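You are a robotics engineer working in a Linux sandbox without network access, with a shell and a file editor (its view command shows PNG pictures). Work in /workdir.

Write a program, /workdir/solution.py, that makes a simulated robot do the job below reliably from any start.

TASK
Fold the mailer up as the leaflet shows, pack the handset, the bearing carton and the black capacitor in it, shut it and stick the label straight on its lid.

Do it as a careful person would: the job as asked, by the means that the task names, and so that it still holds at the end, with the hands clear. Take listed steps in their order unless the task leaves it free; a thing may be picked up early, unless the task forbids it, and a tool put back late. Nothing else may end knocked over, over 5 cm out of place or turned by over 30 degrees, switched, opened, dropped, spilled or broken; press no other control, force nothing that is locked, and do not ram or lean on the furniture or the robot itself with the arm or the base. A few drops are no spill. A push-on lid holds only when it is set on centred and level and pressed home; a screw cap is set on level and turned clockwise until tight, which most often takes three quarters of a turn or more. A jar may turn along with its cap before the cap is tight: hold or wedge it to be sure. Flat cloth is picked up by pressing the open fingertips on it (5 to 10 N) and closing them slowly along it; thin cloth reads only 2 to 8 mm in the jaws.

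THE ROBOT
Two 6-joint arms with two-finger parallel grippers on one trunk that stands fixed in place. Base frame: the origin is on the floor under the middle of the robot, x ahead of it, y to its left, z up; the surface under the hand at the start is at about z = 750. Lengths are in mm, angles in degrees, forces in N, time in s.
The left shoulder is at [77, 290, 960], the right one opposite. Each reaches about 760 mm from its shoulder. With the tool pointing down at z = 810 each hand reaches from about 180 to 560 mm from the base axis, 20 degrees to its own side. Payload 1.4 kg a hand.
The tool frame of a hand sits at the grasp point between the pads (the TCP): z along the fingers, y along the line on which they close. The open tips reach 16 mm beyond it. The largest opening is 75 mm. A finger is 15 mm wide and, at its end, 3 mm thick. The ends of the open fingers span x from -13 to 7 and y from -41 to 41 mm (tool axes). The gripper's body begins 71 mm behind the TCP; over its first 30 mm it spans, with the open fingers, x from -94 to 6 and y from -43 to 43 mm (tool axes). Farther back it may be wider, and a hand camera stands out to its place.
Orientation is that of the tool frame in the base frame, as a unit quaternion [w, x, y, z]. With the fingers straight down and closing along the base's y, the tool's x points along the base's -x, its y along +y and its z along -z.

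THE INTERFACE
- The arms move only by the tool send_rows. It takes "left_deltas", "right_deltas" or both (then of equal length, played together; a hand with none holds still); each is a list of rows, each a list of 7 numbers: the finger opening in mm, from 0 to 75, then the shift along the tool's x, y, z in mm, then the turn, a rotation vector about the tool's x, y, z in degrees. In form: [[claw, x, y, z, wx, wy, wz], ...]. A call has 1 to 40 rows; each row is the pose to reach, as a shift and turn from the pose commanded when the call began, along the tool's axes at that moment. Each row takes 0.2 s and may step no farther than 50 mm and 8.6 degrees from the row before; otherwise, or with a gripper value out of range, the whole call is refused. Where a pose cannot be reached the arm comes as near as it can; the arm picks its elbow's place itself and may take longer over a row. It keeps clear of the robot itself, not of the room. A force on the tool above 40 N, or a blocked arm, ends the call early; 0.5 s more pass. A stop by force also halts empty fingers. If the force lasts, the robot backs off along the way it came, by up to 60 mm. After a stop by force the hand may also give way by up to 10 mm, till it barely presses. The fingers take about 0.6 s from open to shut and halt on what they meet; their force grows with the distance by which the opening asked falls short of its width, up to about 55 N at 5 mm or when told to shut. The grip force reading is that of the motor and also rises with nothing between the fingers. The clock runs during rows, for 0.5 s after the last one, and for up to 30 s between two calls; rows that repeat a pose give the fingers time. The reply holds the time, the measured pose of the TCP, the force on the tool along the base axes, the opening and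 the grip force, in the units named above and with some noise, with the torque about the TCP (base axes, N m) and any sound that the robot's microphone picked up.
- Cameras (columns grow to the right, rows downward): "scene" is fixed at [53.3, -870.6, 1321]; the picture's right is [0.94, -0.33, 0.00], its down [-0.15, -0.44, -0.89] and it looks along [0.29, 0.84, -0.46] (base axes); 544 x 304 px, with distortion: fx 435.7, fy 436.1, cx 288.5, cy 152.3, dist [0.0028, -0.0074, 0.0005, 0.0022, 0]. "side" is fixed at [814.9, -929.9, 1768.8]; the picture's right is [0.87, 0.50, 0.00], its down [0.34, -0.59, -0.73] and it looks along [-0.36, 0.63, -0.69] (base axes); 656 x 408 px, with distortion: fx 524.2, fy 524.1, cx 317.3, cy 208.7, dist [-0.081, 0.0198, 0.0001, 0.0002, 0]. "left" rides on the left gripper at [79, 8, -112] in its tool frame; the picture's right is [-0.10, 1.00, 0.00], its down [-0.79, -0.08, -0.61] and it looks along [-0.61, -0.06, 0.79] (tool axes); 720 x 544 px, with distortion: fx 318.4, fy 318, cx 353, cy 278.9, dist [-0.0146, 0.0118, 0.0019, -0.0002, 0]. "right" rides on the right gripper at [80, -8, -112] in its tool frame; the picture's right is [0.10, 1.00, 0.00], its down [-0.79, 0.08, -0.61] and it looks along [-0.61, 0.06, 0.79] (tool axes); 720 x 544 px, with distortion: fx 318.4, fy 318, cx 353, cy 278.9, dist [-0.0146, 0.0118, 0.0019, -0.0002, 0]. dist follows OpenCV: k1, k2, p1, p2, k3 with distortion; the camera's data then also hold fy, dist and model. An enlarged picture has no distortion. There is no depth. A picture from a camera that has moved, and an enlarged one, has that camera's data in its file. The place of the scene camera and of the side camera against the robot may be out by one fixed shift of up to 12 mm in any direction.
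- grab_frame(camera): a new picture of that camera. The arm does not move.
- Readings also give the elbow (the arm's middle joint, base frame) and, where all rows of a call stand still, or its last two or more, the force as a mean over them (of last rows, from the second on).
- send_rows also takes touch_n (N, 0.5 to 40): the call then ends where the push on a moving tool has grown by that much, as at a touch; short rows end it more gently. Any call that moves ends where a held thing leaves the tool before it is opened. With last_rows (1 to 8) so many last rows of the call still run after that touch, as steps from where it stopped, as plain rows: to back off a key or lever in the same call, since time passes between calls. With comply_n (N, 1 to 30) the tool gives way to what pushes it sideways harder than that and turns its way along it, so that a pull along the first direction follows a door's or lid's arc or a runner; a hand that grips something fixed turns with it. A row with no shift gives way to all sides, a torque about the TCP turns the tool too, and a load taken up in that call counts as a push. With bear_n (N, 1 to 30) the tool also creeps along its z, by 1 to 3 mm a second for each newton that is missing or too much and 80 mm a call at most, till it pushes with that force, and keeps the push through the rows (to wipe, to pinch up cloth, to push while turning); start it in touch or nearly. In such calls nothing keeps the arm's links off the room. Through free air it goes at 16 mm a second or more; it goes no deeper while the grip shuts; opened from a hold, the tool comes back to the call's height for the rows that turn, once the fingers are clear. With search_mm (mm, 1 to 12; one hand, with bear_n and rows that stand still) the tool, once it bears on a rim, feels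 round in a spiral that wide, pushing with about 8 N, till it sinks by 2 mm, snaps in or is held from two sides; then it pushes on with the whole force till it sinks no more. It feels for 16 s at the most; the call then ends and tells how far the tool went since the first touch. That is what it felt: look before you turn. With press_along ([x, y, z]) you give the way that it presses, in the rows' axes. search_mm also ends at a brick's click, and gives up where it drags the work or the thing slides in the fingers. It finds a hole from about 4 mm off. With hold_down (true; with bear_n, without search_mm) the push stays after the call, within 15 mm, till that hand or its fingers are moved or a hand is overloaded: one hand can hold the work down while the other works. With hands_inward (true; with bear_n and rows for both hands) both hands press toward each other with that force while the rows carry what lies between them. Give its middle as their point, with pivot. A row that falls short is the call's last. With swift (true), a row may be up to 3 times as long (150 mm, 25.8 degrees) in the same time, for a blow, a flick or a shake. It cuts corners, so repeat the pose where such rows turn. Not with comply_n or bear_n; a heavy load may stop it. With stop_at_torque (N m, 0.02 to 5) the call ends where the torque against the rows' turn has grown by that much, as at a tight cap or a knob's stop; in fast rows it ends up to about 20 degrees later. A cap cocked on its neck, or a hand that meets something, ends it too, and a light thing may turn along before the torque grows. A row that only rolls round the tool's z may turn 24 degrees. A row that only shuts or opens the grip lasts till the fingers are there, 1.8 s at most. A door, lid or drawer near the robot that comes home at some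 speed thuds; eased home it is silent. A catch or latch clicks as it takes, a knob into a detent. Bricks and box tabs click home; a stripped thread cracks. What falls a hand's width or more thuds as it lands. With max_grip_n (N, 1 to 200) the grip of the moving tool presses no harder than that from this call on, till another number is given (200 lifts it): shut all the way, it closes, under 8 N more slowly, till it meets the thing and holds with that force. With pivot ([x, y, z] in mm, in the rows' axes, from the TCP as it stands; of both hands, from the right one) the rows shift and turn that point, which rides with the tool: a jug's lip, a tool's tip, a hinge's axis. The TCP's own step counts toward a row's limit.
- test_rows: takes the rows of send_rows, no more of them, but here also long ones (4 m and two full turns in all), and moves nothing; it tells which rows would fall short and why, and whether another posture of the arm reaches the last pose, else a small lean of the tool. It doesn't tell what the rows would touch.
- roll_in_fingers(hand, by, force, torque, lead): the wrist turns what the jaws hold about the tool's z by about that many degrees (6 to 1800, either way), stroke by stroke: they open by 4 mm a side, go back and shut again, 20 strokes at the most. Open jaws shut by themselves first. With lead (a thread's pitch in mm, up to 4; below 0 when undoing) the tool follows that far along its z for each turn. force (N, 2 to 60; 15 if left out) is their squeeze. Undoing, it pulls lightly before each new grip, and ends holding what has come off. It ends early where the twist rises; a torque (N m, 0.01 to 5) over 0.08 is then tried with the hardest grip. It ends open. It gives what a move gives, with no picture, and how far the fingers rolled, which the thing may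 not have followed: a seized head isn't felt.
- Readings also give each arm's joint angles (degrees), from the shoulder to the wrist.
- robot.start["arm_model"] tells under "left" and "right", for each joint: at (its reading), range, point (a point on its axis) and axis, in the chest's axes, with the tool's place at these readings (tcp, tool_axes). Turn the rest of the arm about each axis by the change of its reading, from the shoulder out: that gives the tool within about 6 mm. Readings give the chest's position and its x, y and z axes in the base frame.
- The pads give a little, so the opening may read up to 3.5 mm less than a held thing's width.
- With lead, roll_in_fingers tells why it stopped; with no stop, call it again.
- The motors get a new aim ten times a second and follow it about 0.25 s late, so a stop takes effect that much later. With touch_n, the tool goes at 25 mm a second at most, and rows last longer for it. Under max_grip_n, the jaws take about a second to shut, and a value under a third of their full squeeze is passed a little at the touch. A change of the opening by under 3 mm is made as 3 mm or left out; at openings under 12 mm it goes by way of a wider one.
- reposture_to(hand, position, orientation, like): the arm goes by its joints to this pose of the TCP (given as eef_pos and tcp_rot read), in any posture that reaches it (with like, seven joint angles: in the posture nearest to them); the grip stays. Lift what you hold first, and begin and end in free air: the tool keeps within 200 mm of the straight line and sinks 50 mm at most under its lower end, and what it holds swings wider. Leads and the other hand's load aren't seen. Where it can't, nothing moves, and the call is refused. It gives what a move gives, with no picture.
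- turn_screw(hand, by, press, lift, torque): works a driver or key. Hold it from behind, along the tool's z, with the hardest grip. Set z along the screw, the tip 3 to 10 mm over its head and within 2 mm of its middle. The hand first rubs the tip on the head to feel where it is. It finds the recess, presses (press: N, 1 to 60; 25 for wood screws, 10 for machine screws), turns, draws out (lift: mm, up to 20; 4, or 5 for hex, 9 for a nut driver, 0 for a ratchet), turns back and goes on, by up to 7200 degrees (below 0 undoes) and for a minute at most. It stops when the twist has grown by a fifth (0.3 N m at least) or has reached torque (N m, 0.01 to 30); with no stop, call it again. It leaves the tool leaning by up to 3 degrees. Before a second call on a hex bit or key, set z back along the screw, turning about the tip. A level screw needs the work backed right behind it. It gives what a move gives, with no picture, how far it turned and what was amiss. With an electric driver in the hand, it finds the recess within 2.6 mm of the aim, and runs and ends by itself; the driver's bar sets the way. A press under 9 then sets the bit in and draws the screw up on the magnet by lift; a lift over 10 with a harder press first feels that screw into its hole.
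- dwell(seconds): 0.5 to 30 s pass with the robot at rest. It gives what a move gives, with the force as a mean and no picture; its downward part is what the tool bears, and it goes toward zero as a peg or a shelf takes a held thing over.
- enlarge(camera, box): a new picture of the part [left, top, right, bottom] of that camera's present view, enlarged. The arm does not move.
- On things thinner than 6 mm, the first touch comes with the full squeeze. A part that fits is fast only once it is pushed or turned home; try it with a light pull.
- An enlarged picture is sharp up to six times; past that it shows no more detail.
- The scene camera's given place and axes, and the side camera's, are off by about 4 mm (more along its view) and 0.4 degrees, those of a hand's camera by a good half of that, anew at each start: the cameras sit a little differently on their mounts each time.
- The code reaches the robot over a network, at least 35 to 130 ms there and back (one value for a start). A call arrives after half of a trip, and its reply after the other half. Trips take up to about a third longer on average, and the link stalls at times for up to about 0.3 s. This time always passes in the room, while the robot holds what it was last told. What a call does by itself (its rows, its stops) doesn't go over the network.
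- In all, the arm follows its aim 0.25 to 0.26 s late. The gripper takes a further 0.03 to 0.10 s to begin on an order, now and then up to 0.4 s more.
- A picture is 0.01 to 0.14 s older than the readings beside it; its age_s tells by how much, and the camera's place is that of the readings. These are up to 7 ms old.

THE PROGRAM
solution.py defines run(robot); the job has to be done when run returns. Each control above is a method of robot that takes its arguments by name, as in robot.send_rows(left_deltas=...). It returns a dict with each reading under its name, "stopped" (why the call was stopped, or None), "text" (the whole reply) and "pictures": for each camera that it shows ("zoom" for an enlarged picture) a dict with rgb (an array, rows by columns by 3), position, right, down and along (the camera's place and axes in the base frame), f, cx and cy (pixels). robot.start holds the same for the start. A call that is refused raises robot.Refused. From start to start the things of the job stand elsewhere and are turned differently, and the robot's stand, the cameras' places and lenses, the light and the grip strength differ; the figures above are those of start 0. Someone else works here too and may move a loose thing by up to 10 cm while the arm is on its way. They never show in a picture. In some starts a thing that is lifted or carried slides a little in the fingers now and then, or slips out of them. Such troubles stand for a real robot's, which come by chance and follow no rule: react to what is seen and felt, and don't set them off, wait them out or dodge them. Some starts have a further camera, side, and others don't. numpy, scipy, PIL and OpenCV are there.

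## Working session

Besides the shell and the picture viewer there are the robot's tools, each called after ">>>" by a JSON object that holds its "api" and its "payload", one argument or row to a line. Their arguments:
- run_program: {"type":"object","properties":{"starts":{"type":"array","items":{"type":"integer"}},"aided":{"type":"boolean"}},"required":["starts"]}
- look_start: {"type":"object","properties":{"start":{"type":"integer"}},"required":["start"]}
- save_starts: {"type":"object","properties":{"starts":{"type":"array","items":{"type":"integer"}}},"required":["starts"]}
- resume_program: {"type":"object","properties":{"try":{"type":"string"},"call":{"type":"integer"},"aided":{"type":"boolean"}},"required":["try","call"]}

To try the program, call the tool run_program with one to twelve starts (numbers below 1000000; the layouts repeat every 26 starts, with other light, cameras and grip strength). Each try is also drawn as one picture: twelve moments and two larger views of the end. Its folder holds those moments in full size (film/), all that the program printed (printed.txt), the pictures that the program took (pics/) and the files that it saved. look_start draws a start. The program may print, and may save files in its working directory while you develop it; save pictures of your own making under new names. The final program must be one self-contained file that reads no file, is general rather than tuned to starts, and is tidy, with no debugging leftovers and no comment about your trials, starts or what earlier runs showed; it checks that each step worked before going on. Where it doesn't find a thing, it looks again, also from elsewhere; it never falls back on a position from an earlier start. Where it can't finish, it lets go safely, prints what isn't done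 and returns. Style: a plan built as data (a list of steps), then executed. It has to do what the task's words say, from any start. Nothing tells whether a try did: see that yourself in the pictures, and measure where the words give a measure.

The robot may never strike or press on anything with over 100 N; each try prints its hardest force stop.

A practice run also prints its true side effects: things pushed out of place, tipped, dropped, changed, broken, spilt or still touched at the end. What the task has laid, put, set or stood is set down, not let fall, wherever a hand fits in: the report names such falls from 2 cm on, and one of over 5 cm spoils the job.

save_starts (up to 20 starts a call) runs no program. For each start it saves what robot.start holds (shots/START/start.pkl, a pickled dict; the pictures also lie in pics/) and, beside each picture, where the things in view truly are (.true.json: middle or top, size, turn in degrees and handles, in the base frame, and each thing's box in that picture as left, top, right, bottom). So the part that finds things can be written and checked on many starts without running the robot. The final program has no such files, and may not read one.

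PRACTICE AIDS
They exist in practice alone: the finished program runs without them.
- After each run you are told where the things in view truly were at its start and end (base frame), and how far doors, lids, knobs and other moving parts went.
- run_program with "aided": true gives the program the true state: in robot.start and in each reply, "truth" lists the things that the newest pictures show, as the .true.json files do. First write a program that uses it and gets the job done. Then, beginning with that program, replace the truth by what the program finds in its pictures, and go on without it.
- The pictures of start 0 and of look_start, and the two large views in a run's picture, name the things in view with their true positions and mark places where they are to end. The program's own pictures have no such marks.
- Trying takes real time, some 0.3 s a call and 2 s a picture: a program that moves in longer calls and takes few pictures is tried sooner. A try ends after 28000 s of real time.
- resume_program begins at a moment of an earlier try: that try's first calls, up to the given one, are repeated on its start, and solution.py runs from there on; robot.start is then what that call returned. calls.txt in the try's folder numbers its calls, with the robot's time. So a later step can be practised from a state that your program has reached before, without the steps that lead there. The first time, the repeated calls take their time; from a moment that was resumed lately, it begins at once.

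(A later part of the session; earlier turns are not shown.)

```bash
cd /workdir && ls && ls sol dev exp 2>/dev/null && wc -l sol/*.py dev/*.py && cat sol/10_geometry.py sol/20_arm.py sol/30_mailer.py
```

```text
build.py
dev
exp
mk.py
pics
runs
shots
sol
solution.py
src
start0
dev:
arm0.py
col.py
dry.py
dry2.py
ff.py
geo.py
harness.py
kin1.py
kin2.py
kin3.py
lg.py
lib.py
m.png
mont.py
n.png
pnp.py
probe.py
probe2.py
probe3.py
probe4.py
probe5.py
rect.py
shots.py
stiff.py
summ.py
t1.py
t2.py
t3.py
t4.py
t5.py
tips.py
v.py

exp:
e1.py
e10.py
e11.py
e12.py
e13.py
e2.py
e3.py
e4.py
e5.py
e6.py
e7.py
e8.py
e9.py
p1.py
s1.py

sol:
10_geometry.py
20_arm.py
30_mailer.py
40_vision.py
50_cell.py
60_survey.py
70_skills.py
80_fold.py
90_plan.py
   148 sol/10_geometry.py
   191 sol/20_arm.py
   117 sol/30_mailer.py
   323 sol/40_vision.py
   325 sol/50_cell.py
   110 sol/60_survey.py
   207 sol/70_skills.py
   412 sol/80_fold.py
    20 sol/90_plan.py
    18 dev/arm0.py
    19 dev/col.py
    72 dev/dry.py
    13 dev/dry2.py
    31 dev/ff.py
    15 dev/geo.py
    82 dev/harness.py
    20 dev/kin1.py
    34 dev/kin2.py
    24 dev/kin3.py
     7 dev/lg.py
    36 dev/lib.py
    14 dev/mont.py
    53 dev/pnp.py
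    25 dev/probe.py
    35 dev/probe2.py
    23 dev/probe3.py
    11 dev/probe4.py
    10 dev/probe5.py
    22 dev/rect.py
     7 dev/shots.py
    27 dev/stiff.py
    13 dev/summ.py
     8 dev/t1.py
    25 dev/t2.py
    14 dev/t3.py
    19 dev/t4.py
    10 dev/t5.py
    10 dev/tips.py
    12 dev/v.py
  2562 total
"""Fold the mailer, pack it, shut it and label it.

The arms are first calibrated against the flat blank. Every crease is then folded well past
its place, so that it springs back to where it belongs and no hand has to hold it there.
Lengths are in mm, angles in degrees, forces in N; a pose is a 4 x 4 matrix in the base frame.
"""
import re
from contextlib import suppress
from functools import lru_cache
from itertools import product

import cv2
import numpy as np
from scipy.ndimage import map_coordinates
from scipy.optimize import least_squares
from scipy.spatial import ConvexHull, cKDTree
from scipy.spatial.transform import Rotation


class Trouble(Exception):
    """A step did not work."""


class Slip(Trouble):
    """A move ended because what was between the fingers gave way or left them."""


# ---------------------------------------------------------------------------- geometry

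DOWN = np.diag([-1.0, 1.0, -1.0])
UP = np.array([0.0, 0.0, 1.0])
ZERO = np.zeros(3)


def rx(deg):
    c, s = np.cos(np.radians(deg)), np.sin(np.radians(deg))
    return np.array([[1, 0, 0], [0, c, -s], [0, s, c]])


def ry(deg):
    c, s = np.cos(np.radians(deg)), np.sin(np.radians(deg))
    return np.array([[c, 0, s], [0, 1, 0], [-s, 0, c]])


def rz(deg):
    c, s = np.cos(np.radians(deg)), np.sin(np.radians(deg))
    return np.array([[c, -s, 0], [s, c, 0], [0, 0, 1]])


def turn(vector):
    return cv2.Rodrigues(np.radians(np.asarray(vector, float)))[0]


def turn_vector(matrix):
    return Rotation.from_matrix(matrix).as_rotvec(degrees=True)


def unit(v):
    return np.asarray(v, float) / np.linalg.norm(v)


def wrap(deg, period=360):
    return (deg + period / 2) % period - period / 2


def pose(position=(0, 0, 0), rotation=None):
    T = np.eye(4)
    T[:3, 3] = position
    if rotation is not None:
        T[:3, :3] = rotation
    return T


def about(point, rotation):
    """The motion that turns about a point."""
    return pose(np.asarray(point, float) - rotation @ point, rotation)


def inv(T):
    return pose(-T[:3, :3].T @ T[:3, 3], T[:3, :3].T)


def apply(T, points):
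    return np.asarray(points, float) @ T[:3, :3].T + T[:3, 3]


def yaw_of(T):
    return np.degrees(np.arctan2(T[1, 0], T[0, 0]))


def blend(A, B, t):
    w = turn_vector(A[:3, :3].T @ B[:3, :3])
    return pose(A[:3, 3] + t * (B[:3, 3] - A[:3, 3]), A[:3, :3] @ turn(w * t))


def gap(A, B):
    """Distance and angle between two poses."""
    cosine = (np.trace(A[:3, :3].T @ B[:3, :3]) - 1) / 2
    return np.linalg.norm(B[:3, 3] - A[:3, 3]), np.degrees(np.arccos(np.clip(cosine, -1, 1)))


def aim(heading, lean, spin):
    """Fingers that lean from straight down toward a heading, spun about their own axis."""
    return rz(heading) @ ry(-lean) @ rz(spin) @ DOWN


def corners(xs, ys, zs):
    return np.array(list(product(xs, ys, zs)), float)


def spaced(a, b, step):
    return np.linspace(a, b, int(np.ceil(np.linalg.norm(np.subtract(b, a)) / step)) + 1)


def block_cloud(xs, ys, zs, step):
    """Points on the faces of a block."""
    points = corners(spaced(*xs, step), spaced(*ys, step), spaced(*zs, step))
    return points[(np.isclose(points, points.min(0)) | np.isclose(points, points.max(0))).any(1)]


def thinned(points, step=6):
    return points[np.unique(points // step @ (1, 1e3, 1e6), return_index=True)[1]]


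def inside(outline, points):
    """Which of the 2-d points lie in the polygon."""
    a, b = outline[:, None, :], np.roll(outline, -1, 0)[:, None, :]
    x, y = points[:, 0], points[:, 1]
    dy = b[..., 1] - a[..., 1]
    cross = a[..., 0] + (y - a[..., 1]) * (b[..., 0] - a[..., 0]) / np.where(dy == 0, 1e-9, dy)
    return (((a[..., 1] > y) != (b[..., 1] > y)) & (x < cross)).sum(0) % 2 == 1


def climb(score, start, steps, halvings):
    """Pattern search for the highest score."""
    best, steps = np.array(start, float), np.array(steps, float)
    top = score(best)
    for _ in range(halvings):
        for _ in range(8):
            before = top
            for step in np.vstack([np.diag(steps), -np.diag(steps)]):
                value = score(best + step)
                if value > top:
                    best, top = best + step, value
            if top == before:
                break
        steps = steps / 2
    return best, top
# ---------------------------------------------------------------------------- the arms' build

HANDS = ('left', 'right')
SIGN = {'left': 1, 'right': -1}
OTHER = {'left': 'right', 'right': 'left'}
JOINT_RANGE = np.array([[-148, 173], [-88, 118], [22, 175], [-88, 88], [2, 178], [-118, 118]], float)
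STIFFNESS = np.array([80, 80, 80, 30, 15, 10.0])           # N m per radian
FRICTION = np.array([0.2, 0.75, 0.52, 0.34, 0.34, 0.32])   # degrees by which a joint trails
SAG = np.array([0, 0.04, 0.12, 0.4, 0.3, 0.2])             # degrees per N m that no reading shows
MASSES = ((1.47, (0, 0, 132)), (0.98, (125, 0, 55)), (0.47, (0, 0, -40)), (0.4, (0, 0, -20)), (0.7, (-40, 0, -100)))
TIP = np.array([-1.0, 0.0, 14.0])
WRIST = np.array([-44, 0, -166.3])
FINGER = ((0, 12.6, 3), (40, 43, 8), (53, 53, 13), (71, 99, 21), (87, 99, 25))   # height, width, thickness


def link_frames(hand, q):
    """Frames of the turret, upper arm, forearm, wrist link, roll motor and tool."""
    s = SIGN[hand]
    turret = pose((60, 300 * s, 960), rz(-s * q[0]))
    upper = turret @ pose((20, 0, 0), ry(q[1]))
    fore = upper @ pose((0, 0, 264), ry(q[2] - 90))
    wrist = fore @ pose((245, 0, 60), ry(q[3] - 90))
    motor = wrist @ pose((0, 0, -74), rx(s * (q[4] - 90)))
    tool = motor @ pose(rotation=rz(s * q[5])) @ pose((-44, 0, -166.3), DOWN)
    return turret, upper, fore, wrist, motor, tool


def forward(hand, q):
    return link_frames(hand, q)[-1]


def inverse(hand, T):
    """Joint angles for a tool pose; the elbow is stretched where the pose is too far away."""
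    s = SIGN[hand]
    w = apply(T, WRIST) - (60, 300 * s, 960)
    yaw = np.degrees(np.arctan2(w[1], w[0]))
    M = rz(-yaw) @ T[:3, :3] @ DOWN
    pitch = np.arctan2(M[0, 2], M[2, 2])
    side = np.degrees(np.arcsin(min(1, max(-1, -M[1, 2]))))
    roll = np.degrees(np.arctan2(M[1, 0], M[1, 1]))
    r = np.hypot(w[0], w[1]) - 20 + 74 * np.sin(pitch)
    z = w[2] + 74 * np.cos(pitch)
    fore = np.hypot(245, 60)
    c = min(1, max(-1, (r * r + z * z - 264 ** 2 - fore ** 2) / (2 * 264 * fore)))
    bend = np.arccos(c)
    q2 = np.degrees(np.arctan2(r, z) - np.arctan2(fore * np.sin(bend), 264 + fore * c))
    q3 = np.degrees(bend + np.arctan2(60, 245))
    return np.array([-s * yaw, q2, q3, 180 + np.degrees(pitch) - q2 - q3, 90 + s * side, s * roll])


def within_range(q):
    return q.clip(JOINT_RANGE[:, 0] + 0.5, JOINT_RANGE[:, 1] - 0.5)


def read_pose(reading, hand):
    w, x, y, z = reading[hand + '_tcp_rot']
    return pose(reading[hand + '_eef_pos'], Rotation.from_quat([x, y, z, w]).as_matrix())


def at(point, rotation, tip=TIP):
    """The tool pose that has the fingertips at a point."""
    return pose(np.asarray(point, float) - rotation @ tip, rotation)


def joint_margin(q):
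    return min((q - JOINT_RANGE[:, 0]).min(), (JOINT_RANGE[:, 1] - q).min())


def joint_axes(hand, frames):
    """Direction of, and a point on, each joint's axis."""
    turret, upper, fore, wrist, motor, _ = frames
    s = SIGN[hand]
    axes = [-s * UP, upper[:3, 1], fore[:3, 1], wrist[:3, 1], s * motor[:3, 0], s * motor[:3, 2]]
    return np.array(axes), np.array([F[:3, 3] for F in (turret, upper, fore, wrist, motor, motor)])


def joint_torques(hand, q, force):
    """What each joint must give, in N m, for the fingertips to push with a force."""
    frames = link_frames(hand, q)
    axes, origins = joint_axes(hand, frames)
    return (np.cross(apply(frames[-1], TIP) - origins, force) * axes).sum(1) / 1000


def sag(hand, q):
    """How far the arm's own weight bends each joint."""
    frames = link_frames(hand, q)
    axes, origins = joint_axes(hand, frames)
    mass = np.array([0] + [m for m, _ in MASSES])
    centres = np.array([(0, 0, 0)] + [apply(F, c) for F, (_, c) in zip(frames[1:], MASSES)])
    arms = np.triu(np.ones((6, 6))) * mass
    levers = arms @ centres - arms.sum(1)[:, None] * origins
    return SAG * 9.81e-3 * (levers[:, 0] * axes[:, 1] - levers[:, 1] * axes[:, 0])


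class Shape:
    """A union of convex parts."""

    def __init__(self, parts):
        hulls = [np.unique(ConvexHull(part).equations.round(4), axis=0) for part in parts]
        self.parts = parts
        self.planes = np.vstack(hulls).astype(np.float32)
        self.starts = np.cumsum([0] + [len(hull) for hull in hulls[:-1]])
        self.vertices = np.vstack(parts)
        self.cloud = np.unique(np.vstack([
            spaced(part[i], part[j], 14) for part in parts for face in ConvexHull(part).simplices
            for i, j in zip(face, np.roll(face, 1))]) // 9 * 9 + 4.5, axis=0)

    def distances(self, points):
        beyond = self.planes[:, :3] @ points.T.astype(np.float32) + self.planes[:, 3:]
        return np.maximum.reduceat(beyond, self.starts).min(0)


@lru_cache(maxsize=None)
def hand_shape(opening):
    """The gripper with its camera, in the tool frame."""
    parts = []
    for s in (1, -1):
        cuts = [corners((5 - width, 5), (s * opening / 2, s * (opening / 2 + thick)), (16 - height,))
                for height, width, thick in FINGER]
        parts += [np.vstack(pair) for pair in zip(cuts, cuts[1:])]
    ring = [rz(a) @ (33, 0, 0) for a in range(0, 360, 45)]
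    parts.append(corners((-94, 6), (-46, 46), (-71, -101)))
    parts.append(np.array([p + (-44, 0, z) for p in ring for z in (-101, -196)]))
    parts.append(corners((-15, 70), (-10, 10), (-104, -120)))
    parts.append(corners((62, 99), (-22, 22), (-93, -131)))
    return Shape(parts)


def link_spheres(frames):
    """Centres of spheres of 40 mm radius that cover the wrist and the forearm."""
    fore, wrist, motor = (F[:3, 3] for F in frames[2:5])
    return np.vstack([np.linspace(motor, wrist, 3), np.linspace(wrist, fore, 7)[1:]])


class Arm:
    """One arm: how its readings err, what it was told and where it is."""

    def __init__(self, hand):
        self.hand = hand
        self.errors = np.zeros(17)      # joint zeros, foot shift, foot tilt, camera shift, camera turn
        self.mount = np.eye(4)
        self.joints = np.zeros(6)
        self.command = np.eye(4)
        self.goal = np.zeros(6)
        self.lead = np.zeros(6)
        self.heading = np.zeros(6)
        self.opening = 75.0
        self.width = 75.0
        self.force = np.zeros(3)

    def foot(self):
        tilt = rx(self.errors[9]) @ ry(self.errors[10])
        return pose(self.errors[6:9]) @ about((60, 300 * SIGN[self.hand], 900), tilt)

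    def frames(self, q):
        """True link frames at these readings."""
        foot = self.foot()
        return [foot @ F for F in link_frames(self.hand, q + self.errors[:6] + sag(self.hand, q))]

    def tool(self, q=None):
        return self.frames(self.joints if q is None else q)[-1]

    def target(self):
        return self.tool(self.goal)

    def tip(self):
        return apply(self.tool(), TIP)

    def camera(self, q=None):
        return self.tool(q) @ pose(self.errors[11:14]) @ self.mount @ pose(rotation=turn(self.errors[14:17]))

    def readings_for(self, T):
        """The joint readings at which the tool truly has this pose."""
        q = inverse(self.hand, inv(self.foot()) @ T) - self.errors[:6]
        return q - sag(self.hand, q)

    def lead_for(self, T, force):
        """How far the joints must be sent beyond a pose for the fingertips to push with a force."""
        return np.degrees(joint_torques(self.hand, self.readings_for(T), force) / STIFFNESS)

    def row_to(self, T, opening):
        step = inv(self.command) @ T
        return [float(v) for v in (opening, *step[:3, 3], *turn_vector(step[:3, :3]))]

    def shape(self, opening=None):
        return hand_shape(int(np.ceil((self.opening if opening is None else opening) / 5) * 5))

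    def cloud(self, q=None, opening=None):
        frames = self.frames(self.joints if q is None else q)
        shell = corners((-23, 23), (-23, 23), (-23, 23))
        return np.vstack([apply(frames[-1], self.shape(opening).cloud)] + [shell + c for c in link_spheres(frames)])
# ---------------------------------------------------------------------------- the mailer's build

BOARD_Z = 762.0
CARD = 1.6
SIDES = {'left': 1, 'right': -1}


def mirrored(points):
    return [(x, -y) for x, y in points[::-1]]


def build_panels():
    """The flat blank, x toward the lid: name -> (parent, point on the crease, fold axis, outline)."""
    notch = [(-118 + 10.5 * np.sin(a), -10.5 * np.cos(a)) for a in np.linspace(0, np.pi, 7)]
    corner = [(263 + 22 * np.sin(a), 51 + 22 * np.cos(a)) for a in np.linspace(0, np.pi / 2, 5)]
    ear = [(58, 83.3), (58.2, 131), (62.1, 135), (101, 135), (114.8, 110.6), (116.4, 83.3)]
    wing = [(121, 77.5), (121.7, 86.4), (125.6, 96), (131.3, 104.1), (139, 111.8), (152.5, 121.8),
            (166.7, 130.8), (204.8, 130.8), (223.3, 77.5)]
    panels = {
        'floor': (None, (0, 0), (0, 0), [(-56, -86), (-56, 86), (56, 86), (56, -86)]),
        'front': ('floor', (-56, 0), (0, 1), [(-56, 83.3), (-56, -83.3), (-118, -83.3)] + notch + [(-118, 83.3)]),
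        'back': ('floor', (56, 0), (0, -1), [(56, -83.3), (56, 83.3), (118, 83.3), (118, -83.3)]),
        'lid': ('back', (118, 0), (0, -1), [(118, -77.5), (118, 77.5), (228.3, 77.5), (228.3, -77.5)]),
        'tuck': ('lid', (228.3, 0), (0, -1), [(228.3, -73), (228.3, 73)] + corner + mirrored(corner)),
    }
    for side, s in SIDES.items():
        for name, parent, crease, outline in (
                ('front ear', 'front', 83.3, [(-x, y) for x, y in ear[::-1]]),
                ('back ear', 'back', 83.3, ear),
                ('outer', 'floor', 86, [(-57, 86), (-57, 147.6), (57, 147.6), (57, 86)]),
                ('top', side + ' outer', 147.8, [(-53.7, 147.8), (-53.7, 152.6), (53.7, 152.6), (53.7, 147.8)]),
                ('inner', side + ' top', 152.6, [(-53.7, 152.6), (-51, 212.6), (51, 212.6), (53.7, 152.6)]),
                ('wing', 'lid', 77.5, wing)):
            panels[f'{side} {name}'] = (parent, (0, s * crease), (s, 0), outline if s > 0 else mirrored(outline))
    return {name: (parent, np.array([*point, 0.0]), np.array([*axis, 0.0]), np.array(outline, float))
            for name, (parent, point, axis, outline) in panels.items()}


PANELS = build_panels()
OUTLINES = {name: np.c_[panel[3], np.zeros(len(panel[3]))] for name, panel in PANELS.items()}
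CREASES = [name for name in PANELS if name != 'floor']


def lineage(name):
    """The creases between the floor and a panel."""
    return [] if name == 'floor' else lineage(PANELS[name][0]) + [name]


@lru_cache(maxsize=None)
def panel_edges(name):
    """Points along a panel's outline and the outward direction at each."""
    outline = PANELS[name][3]
    points, outward = [], []
    for a, b in zip(outline, np.roll(outline, -1, 0)):
        count = int(np.linalg.norm(b - a) / 5)
        if count:
            normal = unit((a[1] - b[1], b[0] - a[0]))
            if inside(outline, ((a + b) / 2 + 0.3 * normal)[None])[0]:
                normal = -normal
            points += [(*(a + (b - a) * (k + 0.5) / count), 0) for k in range(count)]
            outward += [(*normal, 0)] * count
    return np.array(points), np.array(outward)


@lru_cache(maxsize=None)
def panel_cloud(name):
    outline = PANELS[name][3]
    low, high = outline.min(0), outline.max(0)
    grid = corners(np.arange(low[0] + 6, high[0], 11), np.arange(low[1] + 6, high[1], 11), (0,)).reshape(-1, 3)
    return np.vstack([OUTLINES[name], panel_edges(name)[0], grid[inside(outline, grid)]])


class Mailer:
    """Where the mailer's floor is and how far each crease is folded."""

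    def __init__(self, floor, angles=None):
        self.floor = floor
        self.angles = {name: 0.0 for name in CREASES} | (angles or {})
        self.poses = {'floor': floor}
        for name in CREASES:
            parent, point, axis, _ = PANELS[name]
            self.poses[name] = self.poses[parent] @ about(point, turn(axis * self.angles[name]))

    def folded(self, angles):
        return Mailer(self.floor, self.angles | angles)

    def moved(self, motion):
        return Mailer(motion @ self.floor, self.angles)

    def point(self, panel, x, y, z=0.0):
        """A point given in the coordinates of the flat blank; z is on the inner face."""
        return apply(self.poses[panel], (x, y, z))

    def hinge(self, name):
        _, point, axis, _ = PANELS[name]
        return apply(self.poses[name], point), self.poses[name][:3, :3] @ axis

    def yaw(self):
        return yaw_of(self.floor)

    def cloud(self, without=()):
        clouds = [apply(T, panel_cloud(name)) for name, T in self.poses.items() if name not in without]
        return np.vstack([np.zeros((0, 3))] + clouds)

    def hits(self, eye, points):
        """How far along each sight line, as a share of the way to its point, each panel is met."""
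        shares = np.full((len(PANELS), len(points)), np.inf)
        for k, (name, T) in enumerate(self.poses.items()):
            start, ends = apply(inv(T), eye), apply(inv(T), points)
            share = start[2] / (start[2] - ends[:, 2] + 1e-9)
            met = inside(PANELS[name][3], start + share[:, None] * (ends - start)) & (share > 0)
            shares[k, met] = share[met]
        return shares


def lying(x, y, yaw):
    return pose((x, y, BOARD_Z + CARD / 2), rz(yaw))
```

```bash
cd /workdir && cat sol/50_cell.py sol/60_survey.py
```

```text
# ---------------------------------------------------------------------------- moving and looking

SHELF = block_cloud((120, 172), (-430, 430), (812, 858), 16)
MAST = np.array([30.0, 0.0])
SIGHT = unit((-0.35, 0, 0.94))      # the hand camera's clear line of sight, in the tool frame
FLAT_ON_BOARD = (8, 8, 0.3, 0.2, 0.2, 3)


class Cell:
    """The robot, and what it knows of the things before it."""

    def __init__(self, robot):
        self.robot = robot
        self.arms = {hand: Arm(hand) for hand in HANDS}
        self.mailer = None
        self.items = {}
        self.label = None
        self.edge = None
        self.unseen = block_cloud((200, 700), (-600, 500), (LABEL_Z, LABEL_Z), 25)
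        self.fixed = {name: picture for name, picture in robot.start['pictures'].items() if name not in HANDS}
        self.corrections = {}
        self.note(robot.start)
        for hand, arm in self.arms.items():
            arm.command, arm.goal = read_pose(robot.start, hand), arm.joints
            arm.mount = inv(arm.command) @ camera_pose(robot.start['pictures'][hand])

    def note(self, reply):
        for hand, arm in self.arms.items():
            if hand + '_eef_pos' in reply:
                arm.joints = inverse(hand, read_pose(reply, hand))
                arm.width = reply[hand + '_gripper_width']
                arm.force = np.array(reply[hand + '_ft_force'])
        return reply

    # -- room

    def obstacles(self, hand, mailer=None, without=()):
        """Points on everything that this hand must keep clear of."""
        clouds = [(mailer or self.mailer).cloud(without), self.unseen]
        if 'other hand' not in without:
            clouds.append(self.arms[OTHER[hand]].cloud())
        for name, T in self.items.items():
            if name not in without:
                length, width, height = ITEMS[name][0]
                clouds.append(apply(T, block_cloud((-length / 2, length / 2), (-width / 2, width / 2), (0, height), 9)))
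        if self.label is not None:
            clouds.append(apply(self.label, block_cloud(*FEEDER, 12)))
            if 'label' not in without:
                clouds.append(apply(self.label, block_cloud((-50, 50), (-50, 50), (0, 0), 10)))
        return np.vstack(clouds)

    def room(self, hand, q, points, opening=None, touching=False):
        """How far a hand is from the points, the board and the robot's stand, up to 30 mm.

        A hand that is to touch something is granted the more, the nearer to its fingertips.
        """
        arm = self.arms[hand]
        frames, shape = arm.frames(q), arm.shape(opening)
        reach = (arm.opening if opening is None else opening) / 2

        def grant(local):
            away = np.linalg.norm(np.c_[local[:, 0] - TIP[0], abs(local[:, 1]) - reach, local[:, 2] - TIP[2]], axis=1)
            return (14 - 0.3 * away).clip(0, None) if touching else 0

        def distance(tool, cloud):
            local = apply(inv(tool), cloud)
            local = local[(abs(local - (0, 0, -90)) < (130, 95, 135)).all(1)]
            return (shape.distances(local) + grant(local)).min(initial=30)

        vertices = apply(frames[-1], shape.vertices)
        spheres = link_spheres(frames)
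        high = points[points[:, 2] > spheres[:, 2].min() - 70]
        rooms = [distance(frames[-1], points),
                 (vertices[:, 2] - BOARD_Z + grant(shape.vertices)).min(),
                 np.linalg.norm(high[:, None] - spheres, axis=2).min(initial=70) - 40]
        if vertices[:, 0].min() < 215:
            rooms += [distance(frames[-1], SHELF), distance(forward(hand, q), SHELF),
                      np.linalg.norm(vertices[:, :2] - MAST, axis=1).min() - 70,
                      np.linalg.norm(spheres[:, :2] - MAST, axis=1).min() - 110]
        if self.edge is not None:
            rooms.append((self.edge + BOARD_DEPTH + 0.4 * (vertices[:, 2] - BOARD_Z) - vertices[:, 0]).min())
        return min(rooms)

    def cost(self, hand, T, points, opening, apart):
        """What speaks against a working pose: little room, little reach, and a wrist near the other one."""
        arm, other = self.arms[hand], self.arms[OTHER[hand]]
        q = arm.readings_for(T)
        margin = joint_margin(q)
        room = self.room(hand, q, points, opening, touching=True) if margin > 3 else 0
        if room <= 3:
            return np.inf
        between = np.linalg.norm(apply(T, WRIST) - apply(other.target(), WRIST)) if apart else np.inf
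        return max(0, 16 - room) ** 2 / 6 + max(0, 14 - margin) ** 2 / 10 + max(0, 220 - between) ** 2 / 400 + SIGN[hand] * T[1, 2]

    def refusal(self, hand, poses, forces):
        """The number of the first of these poses that the robot would not go to, or None."""
        arm = self.arms[hand]
        path = [arm.readings_for(T) + arm.lead_for(T, force) for T, force in zip(poses, forces)]
        path = [*np.linspace(arm.goal, path[0], 6)[1:-1], *path]
        rows = [arm.row_to(forward(hand, within_range(q)), arm.opening) for q in path]
        short = re.search(r'short: row ([\d, ]+)', self.robot.test_rows(**{hand + '_deltas': rows})['text'])
        numbers = [int(n) - 5 for n in short[1].split(',')] if short else []
        return min((n for n in numbers if n >= 0), default=None)

    def choose(self, hand, options, place, scenes, opening=0, change=None, penalties=0.0, forces=None):
        """The tool poses, one for each scene of obstacles, that leave most room and reach.

        place(option, k) gives an option's pose in scene k, or None. The same option serves throughout,
        unless change gives the costs of going from one to another. With the forces that the
        fingertips will push with, the robot is asked whether it can do so beside the other arm.
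        """
        if change is None:
            change = np.where(np.eye(len(options)), 0, np.inf)
        costs = np.array(np.broadcast_to(penalties, (len(scenes), len(options))), float)
        poses = {}
        for _ in range(25):
            total, choices = np.zeros(len(options)), []
            for k, (points, jaws) in enumerate(zip(scenes, np.broadcast_to(opening, len(scenes)))):
                choices.append((total[:, None] + change).argmin(0))
                total = (total[:, None] + change).min(0)
                for i in np.flatnonzero(np.isfinite(total + costs[k])):
                    if (k, i) not in poses:
                        T = poses[k, i] = place(options[i], k)
                        costs[k, i] += np.inf if T is None else self.cost(hand, T, points, jaws, forces is not None)
                total += costs[k]
            if not np.isfinite(total.min()):
                break
            picks = [total.argmin()]
            for choice in choices[:0:-1]:
                picks.insert(0, choice[picks[0]])
            chosen = [poses[pick] for pick in enumerate(picks)]
            refused = None if forces is None else self.refusal(hand, chosen, np.broadcast_to(forces, (len(scenes), 3)))
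            if refused is None:
                return chosen
            for (k, i), T in poses.items():
                if k == refused and T is not None and np.linalg.norm(apply(T, WRIST) - apply(chosen[k], WRIST)) < 30:
                    costs[k, i] = np.inf
        raise Trouble(f'the {hand} hand has no room for its work')

    def route(self, hand, goal, points, wanted=12):
        """A path of joint readings from where the arm was sent last to a goal, round the obstacles."""
        arm = self.arms[hand]
        start = arm.goal
        room = lambda q: self.room(hand, q, points)
        ends = [(apply(arm.tool(q), TIP), min(wanted, room(q) - 1)) for q in (start, goal)]

        def free(a, b):
            count = int(max(abs(b - a) * (1, 1, 0.8, 0.6, 0.4, 0.25)) / 1.2) + 1
            for k in sorted(range(1, count + 1), key=lambda k: -(k & -k)):
                q = a + (b - a) * k / count
                tip = apply(arm.tool(q), TIP)
                if room(q) < min([wanted] + [least + 0.1 * np.linalg.norm(tip - end) for end, least in ends]):
                    return False
            return True

        if free(start, goal):
            return [goal]
        random = np.random.default_rng(0)
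        trees = [[[start]], [[goal]]]
        for attempt in range(500):
            grown, facing = trees[attempt % 2], trees[1 - attempt % 2]
            branch = grown[random.integers(len(grown)) if attempt > 20 else 0]
            T = arm.tool(branch[-1])
            outward = unit(UP - T[:3, 2] + (0, 0.4 * SIGN[hand], 0))
            shift = outward * random.uniform(20, 110) + random.normal(0, 15 + attempt / 8, 3)
            q = arm.readings_for(pose(shift) @ T @ pose(rotation=turn(random.normal(0, 4 + attempt / 20, 3))))
            if joint_margin(q) > 3 and free(branch[-1], q):
                grown.append(branch + [q])
                for far in sorted(facing, key=lambda path: len(path) * 20 + abs(path[-1] - q).sum())[:3]:
                    if free(q, far[-1]):
                        path = grown[-1] + far[::-1]
                        return (path[::-1] if attempt % 2 else path)[1:]
        raise Trouble(f'the {hand} hand finds no way to {np.round(arm.tool(goal)[:3, 3])}')

    # -- motion

    def commands_for(self, hand, path, speed):
        """The poses to command along a path of (joint readings, lead), and the time at each."""
        arm = self.arms[hand]
        poses = [arm.command]
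        for point in path:
            length, angle = gap(forward(hand, arm.goal), forward(hand, point[0]))
            for q, lead in np.linspace((arm.goal, arm.lead), point, int(max(length / 12, angle / 3)) + 2)[1:]:
                arm.heading = np.where(abs(q - arm.goal) > 0.05, np.sign(q - arm.goal), arm.heading)
                arm.goal, arm.lead = q, lead
                poses.append(forward(hand, within_range(q + lead + 0.7 * FRICTION * arm.heading)))
        gaps = np.array([gap(a, b) for a, b in zip(poses, poses[1:])])
        return poses, np.r_[0, np.cumsum(np.maximum(gaps[:, 0] / speed, gaps[:, 1] / min(speed / 2, 40)) + 1e-6)]

    def drive(self, paths, speed=60, wait=0, opening=None, **options):
        """Send hands together along paths of joint readings, at a speed in mm/s; the jaws go evenly to an opening."""
        commands = {hand: self.commands_for(hand, path, speed) for hand, path in paths.items()}
        strides = np.ones(int(np.ceil(max(clock[-1] for _, clock in commands.values()) / 0.2)) + (speed > 80))
        strides[[0, -1]] = 0.5 if speed > 80 else 1
        progress = np.r_[np.cumsum(strides) / strides.sum(), np.ones(round(wait / 0.2))]
        rows, jaws, count = {}, {}, len(progress)
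        for hand, (poses, clock) in commands.items():
            places = np.interp(progress * clock[-1], clock, np.arange(len(poses)))
            rows[hand] = [blend(poses[k], poses[k + 1], p - k) for p in places for k in [min(int(p), len(poses) - 2)]]
            arm = self.arms[hand]
            jaws[hand] = np.interp(progress, (0, 1), (arm.opening, arm.opening if opening is None else opening))
            arm.opening = jaws[hand][-1]
        for first in range(0, count, 40):
            deltas = {}
            for hand, poses in rows.items():
                deltas[hand + '_deltas'] = list(map(self.arms[hand].row_to, poses, jaws[hand]))[first:first + 40]
            verdict = self.robot.test_rows(**deltas)['text']
            if 'every row' not in verdict:
                for hand in rows:
                    arm = self.arms[hand]
                    arm.goal = inverse(hand, arm.command) - arm.lead
                raise Trouble('a move is out of reach: ' + verdict[:300])
            reply = self.note(self.robot.send_rows(**deltas, **options))
            for hand, poses in rows.items():
                self.arms[hand].command = poses[first:first + 40][-1]
            if reply['stopped']:
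                for hand, arm in self.arms.items():
                    arm.command, arm.goal, arm.lead = read_pose(reply, hand), arm.joints, np.zeros(6)
                raise (Slip if 'held thing' in reply['stopped'] else Trouble)(reply['stopped'])
        return reply

    def path_through(self, hand, poses, forces=None):
        """Straight lines through true poses; the command leads by what makes the fingertips push with the forces."""
        arm = self.arms[hand]
        path, last, lead = [], arm.target(), arm.lead
        for k, T in enumerate(poses):
            before = lead
            if forces is not None:
                lead = arm.lead_for(T, np.broadcast_to(forces, (len(poses), 3))[k])
            length, angle = gap(last, T)
            shares = np.linspace(0, 1, int(max(length / 15, angle / 5)) + 2)[1:]
            path += [(arm.readings_for(blend(last, T, share)), before + share * (lead - before)) for share in shares]
            last = T
        return path

    def glide(self, hand, poses, forces=None, speed=60, wait=0, **options):
        return self.drive({hand: self.path_through(hand, poses, forces)}, speed, wait, **options)

    def wait(self, seconds):
        self.note(self.robot.dwell(seconds=seconds))

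    def miss(self, hand):
        """From where the fingertips are to where they were sent."""
        arm = self.arms[hand]
        return apply(arm.target(), TIP) - arm.tip()

    def settle(self, hand, within=1.0, tries=2):
        """Command beyond the goal by what the soft joints fall short."""
        arm = self.arms[hand]
        for _ in range(tries):
            if np.linalg.norm(self.miss(hand)) < within:
                break
            self.drive({hand: [(arm.goal, arm.lead + arm.goal - arm.joints)]})

    def push_force(self, hand, direction):
        """The force along a direction that it takes to make up what the fingertips fall short."""
        torques = joint_torques(hand, self.arms[hand].goal, direction)
        return self.miss(hand) @ direction / (1000 * (torques ** 2 / STIFFNESS).sum())

    def grip(self, hand, opening, force=200, wait=0.6):
        arm = self.arms[hand]
        arm.opening = opening
        self.drive({hand: [(arm.goal, arm.lead)]}, wait=wait, max_grip_n=force)
        return arm.width

    def travel(self, hand, T, opening=None, speed=200, without=()):
        """Go through free air to a pose; the fingers take their opening on the way."""
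        arm = self.arms[hand]
        final = arm.opening if opening is None else opening
        arm.opening = max(arm.opening, final)
        try:
            path = self.route(hand, arm.readings_for(T), self.obstacles(hand, without=without))
        finally:
            arm.opening = final
        self.drive({hand: [(q, np.zeros(6)) for q in path]}, speed)

    # -- sight

    def view(self, camera):
        """A new picture with the arms left out of it; a fixed camera is enlarged on the mailer."""
        if camera in HANDS:
            picture = self.note(self.robot.grab_frame(camera=camera))['pictures'][camera]
            view = View(picture, self.arms[camera].camera())
        else:
            whole = View(self.fixed[camera])
            pixels = whole.project(self.mailer.cloud())
            half = whole.size * min(0.5, ((np.ptp(pixels, axis=0) / 2 + 22) / whole.size).max())
            middle = ((pixels.min(0) + pixels.max(0)) / 2).clip(half, whole.size - half)
            box = [float(v) for v in (*(middle - half), *(middle + half))]
            picture = self.note(self.robot.enlarge(camera=camera, box=box))['pictures']['zoom']
            view = View(picture, self.corrections.get(camera, np.eye(4)) @ camera_pose(picture), (1.0, 0.08))
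        for hand, arm in self.arms.items():
            frames = arm.frames(arm.joints)
            view.hide([apply(frames[-1], part) for part in arm.shape(arm.width).parts])
            if hand != camera:
                joints = [F[:3, 3] for F in frames[:5]]
                ball = corners((-36, 36), (-36, 36), (-36, 36))
                view.hide([np.vstack([ball + a, ball + b]) for a, b in zip(joints[1:], joints[2:])])
        return view

    def vantage(self, hand, target, distance=260, heading=None, lean=20, mailer=None):
        """The nearest pose from which a hand's camera looks at a target, leaning about so."""
        arm = self.arms[hand]
        points = self.obstacles(hand, mailer)
        wish = aim(-40 * SIGN[hand] if heading is None else heading, lean, 0)[:, 2]
        options = []
        for h, l, s in product(range(-180, 180, 30), (0, 15, 30, 45, 60), range(-180, 180, 30)):
            R = aim(h, l, s)
            off = np.degrees(np.arccos(min(1, R @ SIGHT @ wish)))
            if off < 35 and (l or not h):
                for far in (distance, distance + 50):
                    q = arm.readings_for(at(target - far * R @ SIGHT, R, arm.mount[:3, 3]))
                    options.append((2 * off + 0.4 * (far - distance) + 0.5 * abs(q - arm.goal).max(), q))
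        for _, q in sorted(options, key=lambda option: option[0]):
            if joint_margin(q) > 4 and self.room(hand, q, points) > 22:
                return arm.tool(q)
        raise Trouble(f'the {hand} hand cannot look at {np.round(target)}')

    def look(self, cameras, angle_doubt=None, floor_doubt=FLAT_ON_BOARD):
        """Measure the mailer anew; angle_doubt names the creases that may have moved."""
        views = [self.view(camera) for camera in (*cameras, *self.corrections)]
        self.mailer, left, share = track_mailer(views, self.mailer, floor_doubt, angle_doubt or {})
        if share < 0.4:
            raise Trouble('the mailer is not where it should be')
        return left
# ---------------------------------------------------------------------------- getting to know the place

STATIONS = 7


def park(cell, hand):
    """Take a hand out of the way, to its own side."""
    s = SIGN[hand]
    cell.travel(hand, at((330, 400 * s, 950), aim(0, 10, 0)))


def find_mailer(cell):
    """Find the flat blank roughly, in the first pictures or else from above the board."""
    views = [View(picture) for picture in cell.robot.start['pictures'].values()]
    cell.mailer = Mailer(lying(450, 0, 0))
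    for hand in (*HANDS, None):
        floor = find_blank(views, range(-180, 180, 4))
        if floor is not None:
            cell.mailer = Mailer(floor)
            return
        if hand:
            cell.travel(hand, cell.vantage(hand, np.array([450, 150 * SIGN[hand], BOARD_Z]), 330))
            views = [cell.view(hand)]
    raise Trouble('the blank is not to be seen')


def calibration_poses(cell, hand):
    """Poses that show the blank from as many different postures as can be."""
    arm, points = cell.arms[hand], cell.obstacles(hand)
    random = np.random.default_rng(1)
    options = []
    for _ in range(3000):
        R = aim(random.uniform(-180, 180), random.uniform(0, 50), random.uniform(-180, 180))
        target = cell.mailer.point('floor', *random.uniform((-20, -70), (130, 70)))
        q = arm.readings_for(at(target - random.uniform(270, 340) * R @ SIGHT, R, arm.mount[:3, 3]))
        if (R @ SIGHT)[2] < -0.72 and joint_margin(q) > 8 and cell.room(hand, q, points) > 25:
            options.append(q)
            if len(options) == 90:
                break
    chosen = [arm.goal]
    while options and len(chosen) <= STATIONS:
        novelty = [min(np.linalg.norm((q - p) * (1, 1, 1, 1, 1, 0.5)) for p in chosen) for q in options]
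        chosen.append(options.pop(np.argmax(novelty)))
    return [arm.tool(q) for q in sorted(chosen[1:], key=lambda q: q[5])]


def calibrate_arms(cell):
    """Learn each arm's errors from how its camera sees the flat blank."""
    sightings, shifts = [], {}
    for hand in ('right', 'left'):
        park(cell, hand)
    for hand, arm in cell.arms.items():
        views = []
        for T in calibration_poses(cell, hand):
            cell.travel(hand, T, 75)
            view = cell.view(hand)
            view.doubt = (25, 5)
            views.append(view)
            floor = find_blank([view], cell.mailer.yaw() + np.arange(-12, 13, 3))
            if floor is not None:
                seen, _, share = fit_mailer([view], Mailer(floor), np.full(6, 1e-3), {}, (30, 20, 12, 8, 5, 3, 3))
                if share > 0.6:
                    sightings.append((hand, arm.joints, inv(seen.floor) @ view.camera))
        if sum(sighting[0] == hand for sighting in sightings) < 4:
            raise Trouble(f'the {hand} camera sees too little of the blank')
        shifts[hand] = fingertip_shift(views, arm)
        park(cell, hand)
    floor, misfit = calibrate(cell.arms, sightings, shifts, cell.mailer.floor)
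    if misfit > 1.5:
        raise Trouble('the pictures of the blank do not agree')
    cell.mailer = Mailer(floor)
    for camera in cell.fixed:
        view = cell.view(camera)
        given, view.doubt = view.camera, (14, 0.6)
        if fit_mailer([view], cell.mailer, np.full(6, 1e-3), {}, (45, 30, 20, 12, 8, 5, 3, 3))[2] > 0.6:
            cell.corrections[camera] = view.camera @ inv(given)


def on_board(cell):
    return lambda x, y: cell.edge - 10 < x < cell.edge + BOARD_DEPTH


def survey(cell):
    """Find the board's near edge, the label and the three items."""
    x, y = cell.mailer.point('back', 83, 0)[:2]
    spots = {'left': [(-120, 300), (-20, 380), (-20, 200), (-150, 450), (-150, 100)],
             'right': [(-60, -320), (-130, -250), (-100, -420), (0, -200)]}
    for hand in HANDS:
        views = []
        for dx, dy in spots[hand]:
            cell.travel(hand, cell.vantage(hand, np.array([x + dx, y + dy, BOARD_Z]), 310, heading=0, lean=15))
            views.append(cell.view(hand))
            cell.edge = cell.edge or find_board_edge(views, y + 150 * SIGN[hand])
            if cell.edge is None or len(views) < 2:
                continue
            if hand == 'left':
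                found = {name: find_block(views, colour, size, BOARD_Z, on_board(cell)) for name, (size, colour) in ITEMS.items()}
                cell.items = {name: T for name, (T, match) in found.items() if match > 0.4}
                if len(cell.items) == len(ITEMS):
                    break
            else:
                label, match = find_block(views, 'white', (LABEL, LABEL, 0), LABEL_Z, on_board(cell))
                if match > 0.4:
                    cell.label = pose(label[:3, 3], rz(wrap(yaw_of(label), 90)))
                    break
        park(cell, hand)
    missing = [name for name in ITEMS if name not in cell.items] + ['label'] * (cell.label is None)
    if missing:
        raise Trouble('not found: ' + ', '.join(missing))
    cell.unseen = np.zeros((0, 3))
```

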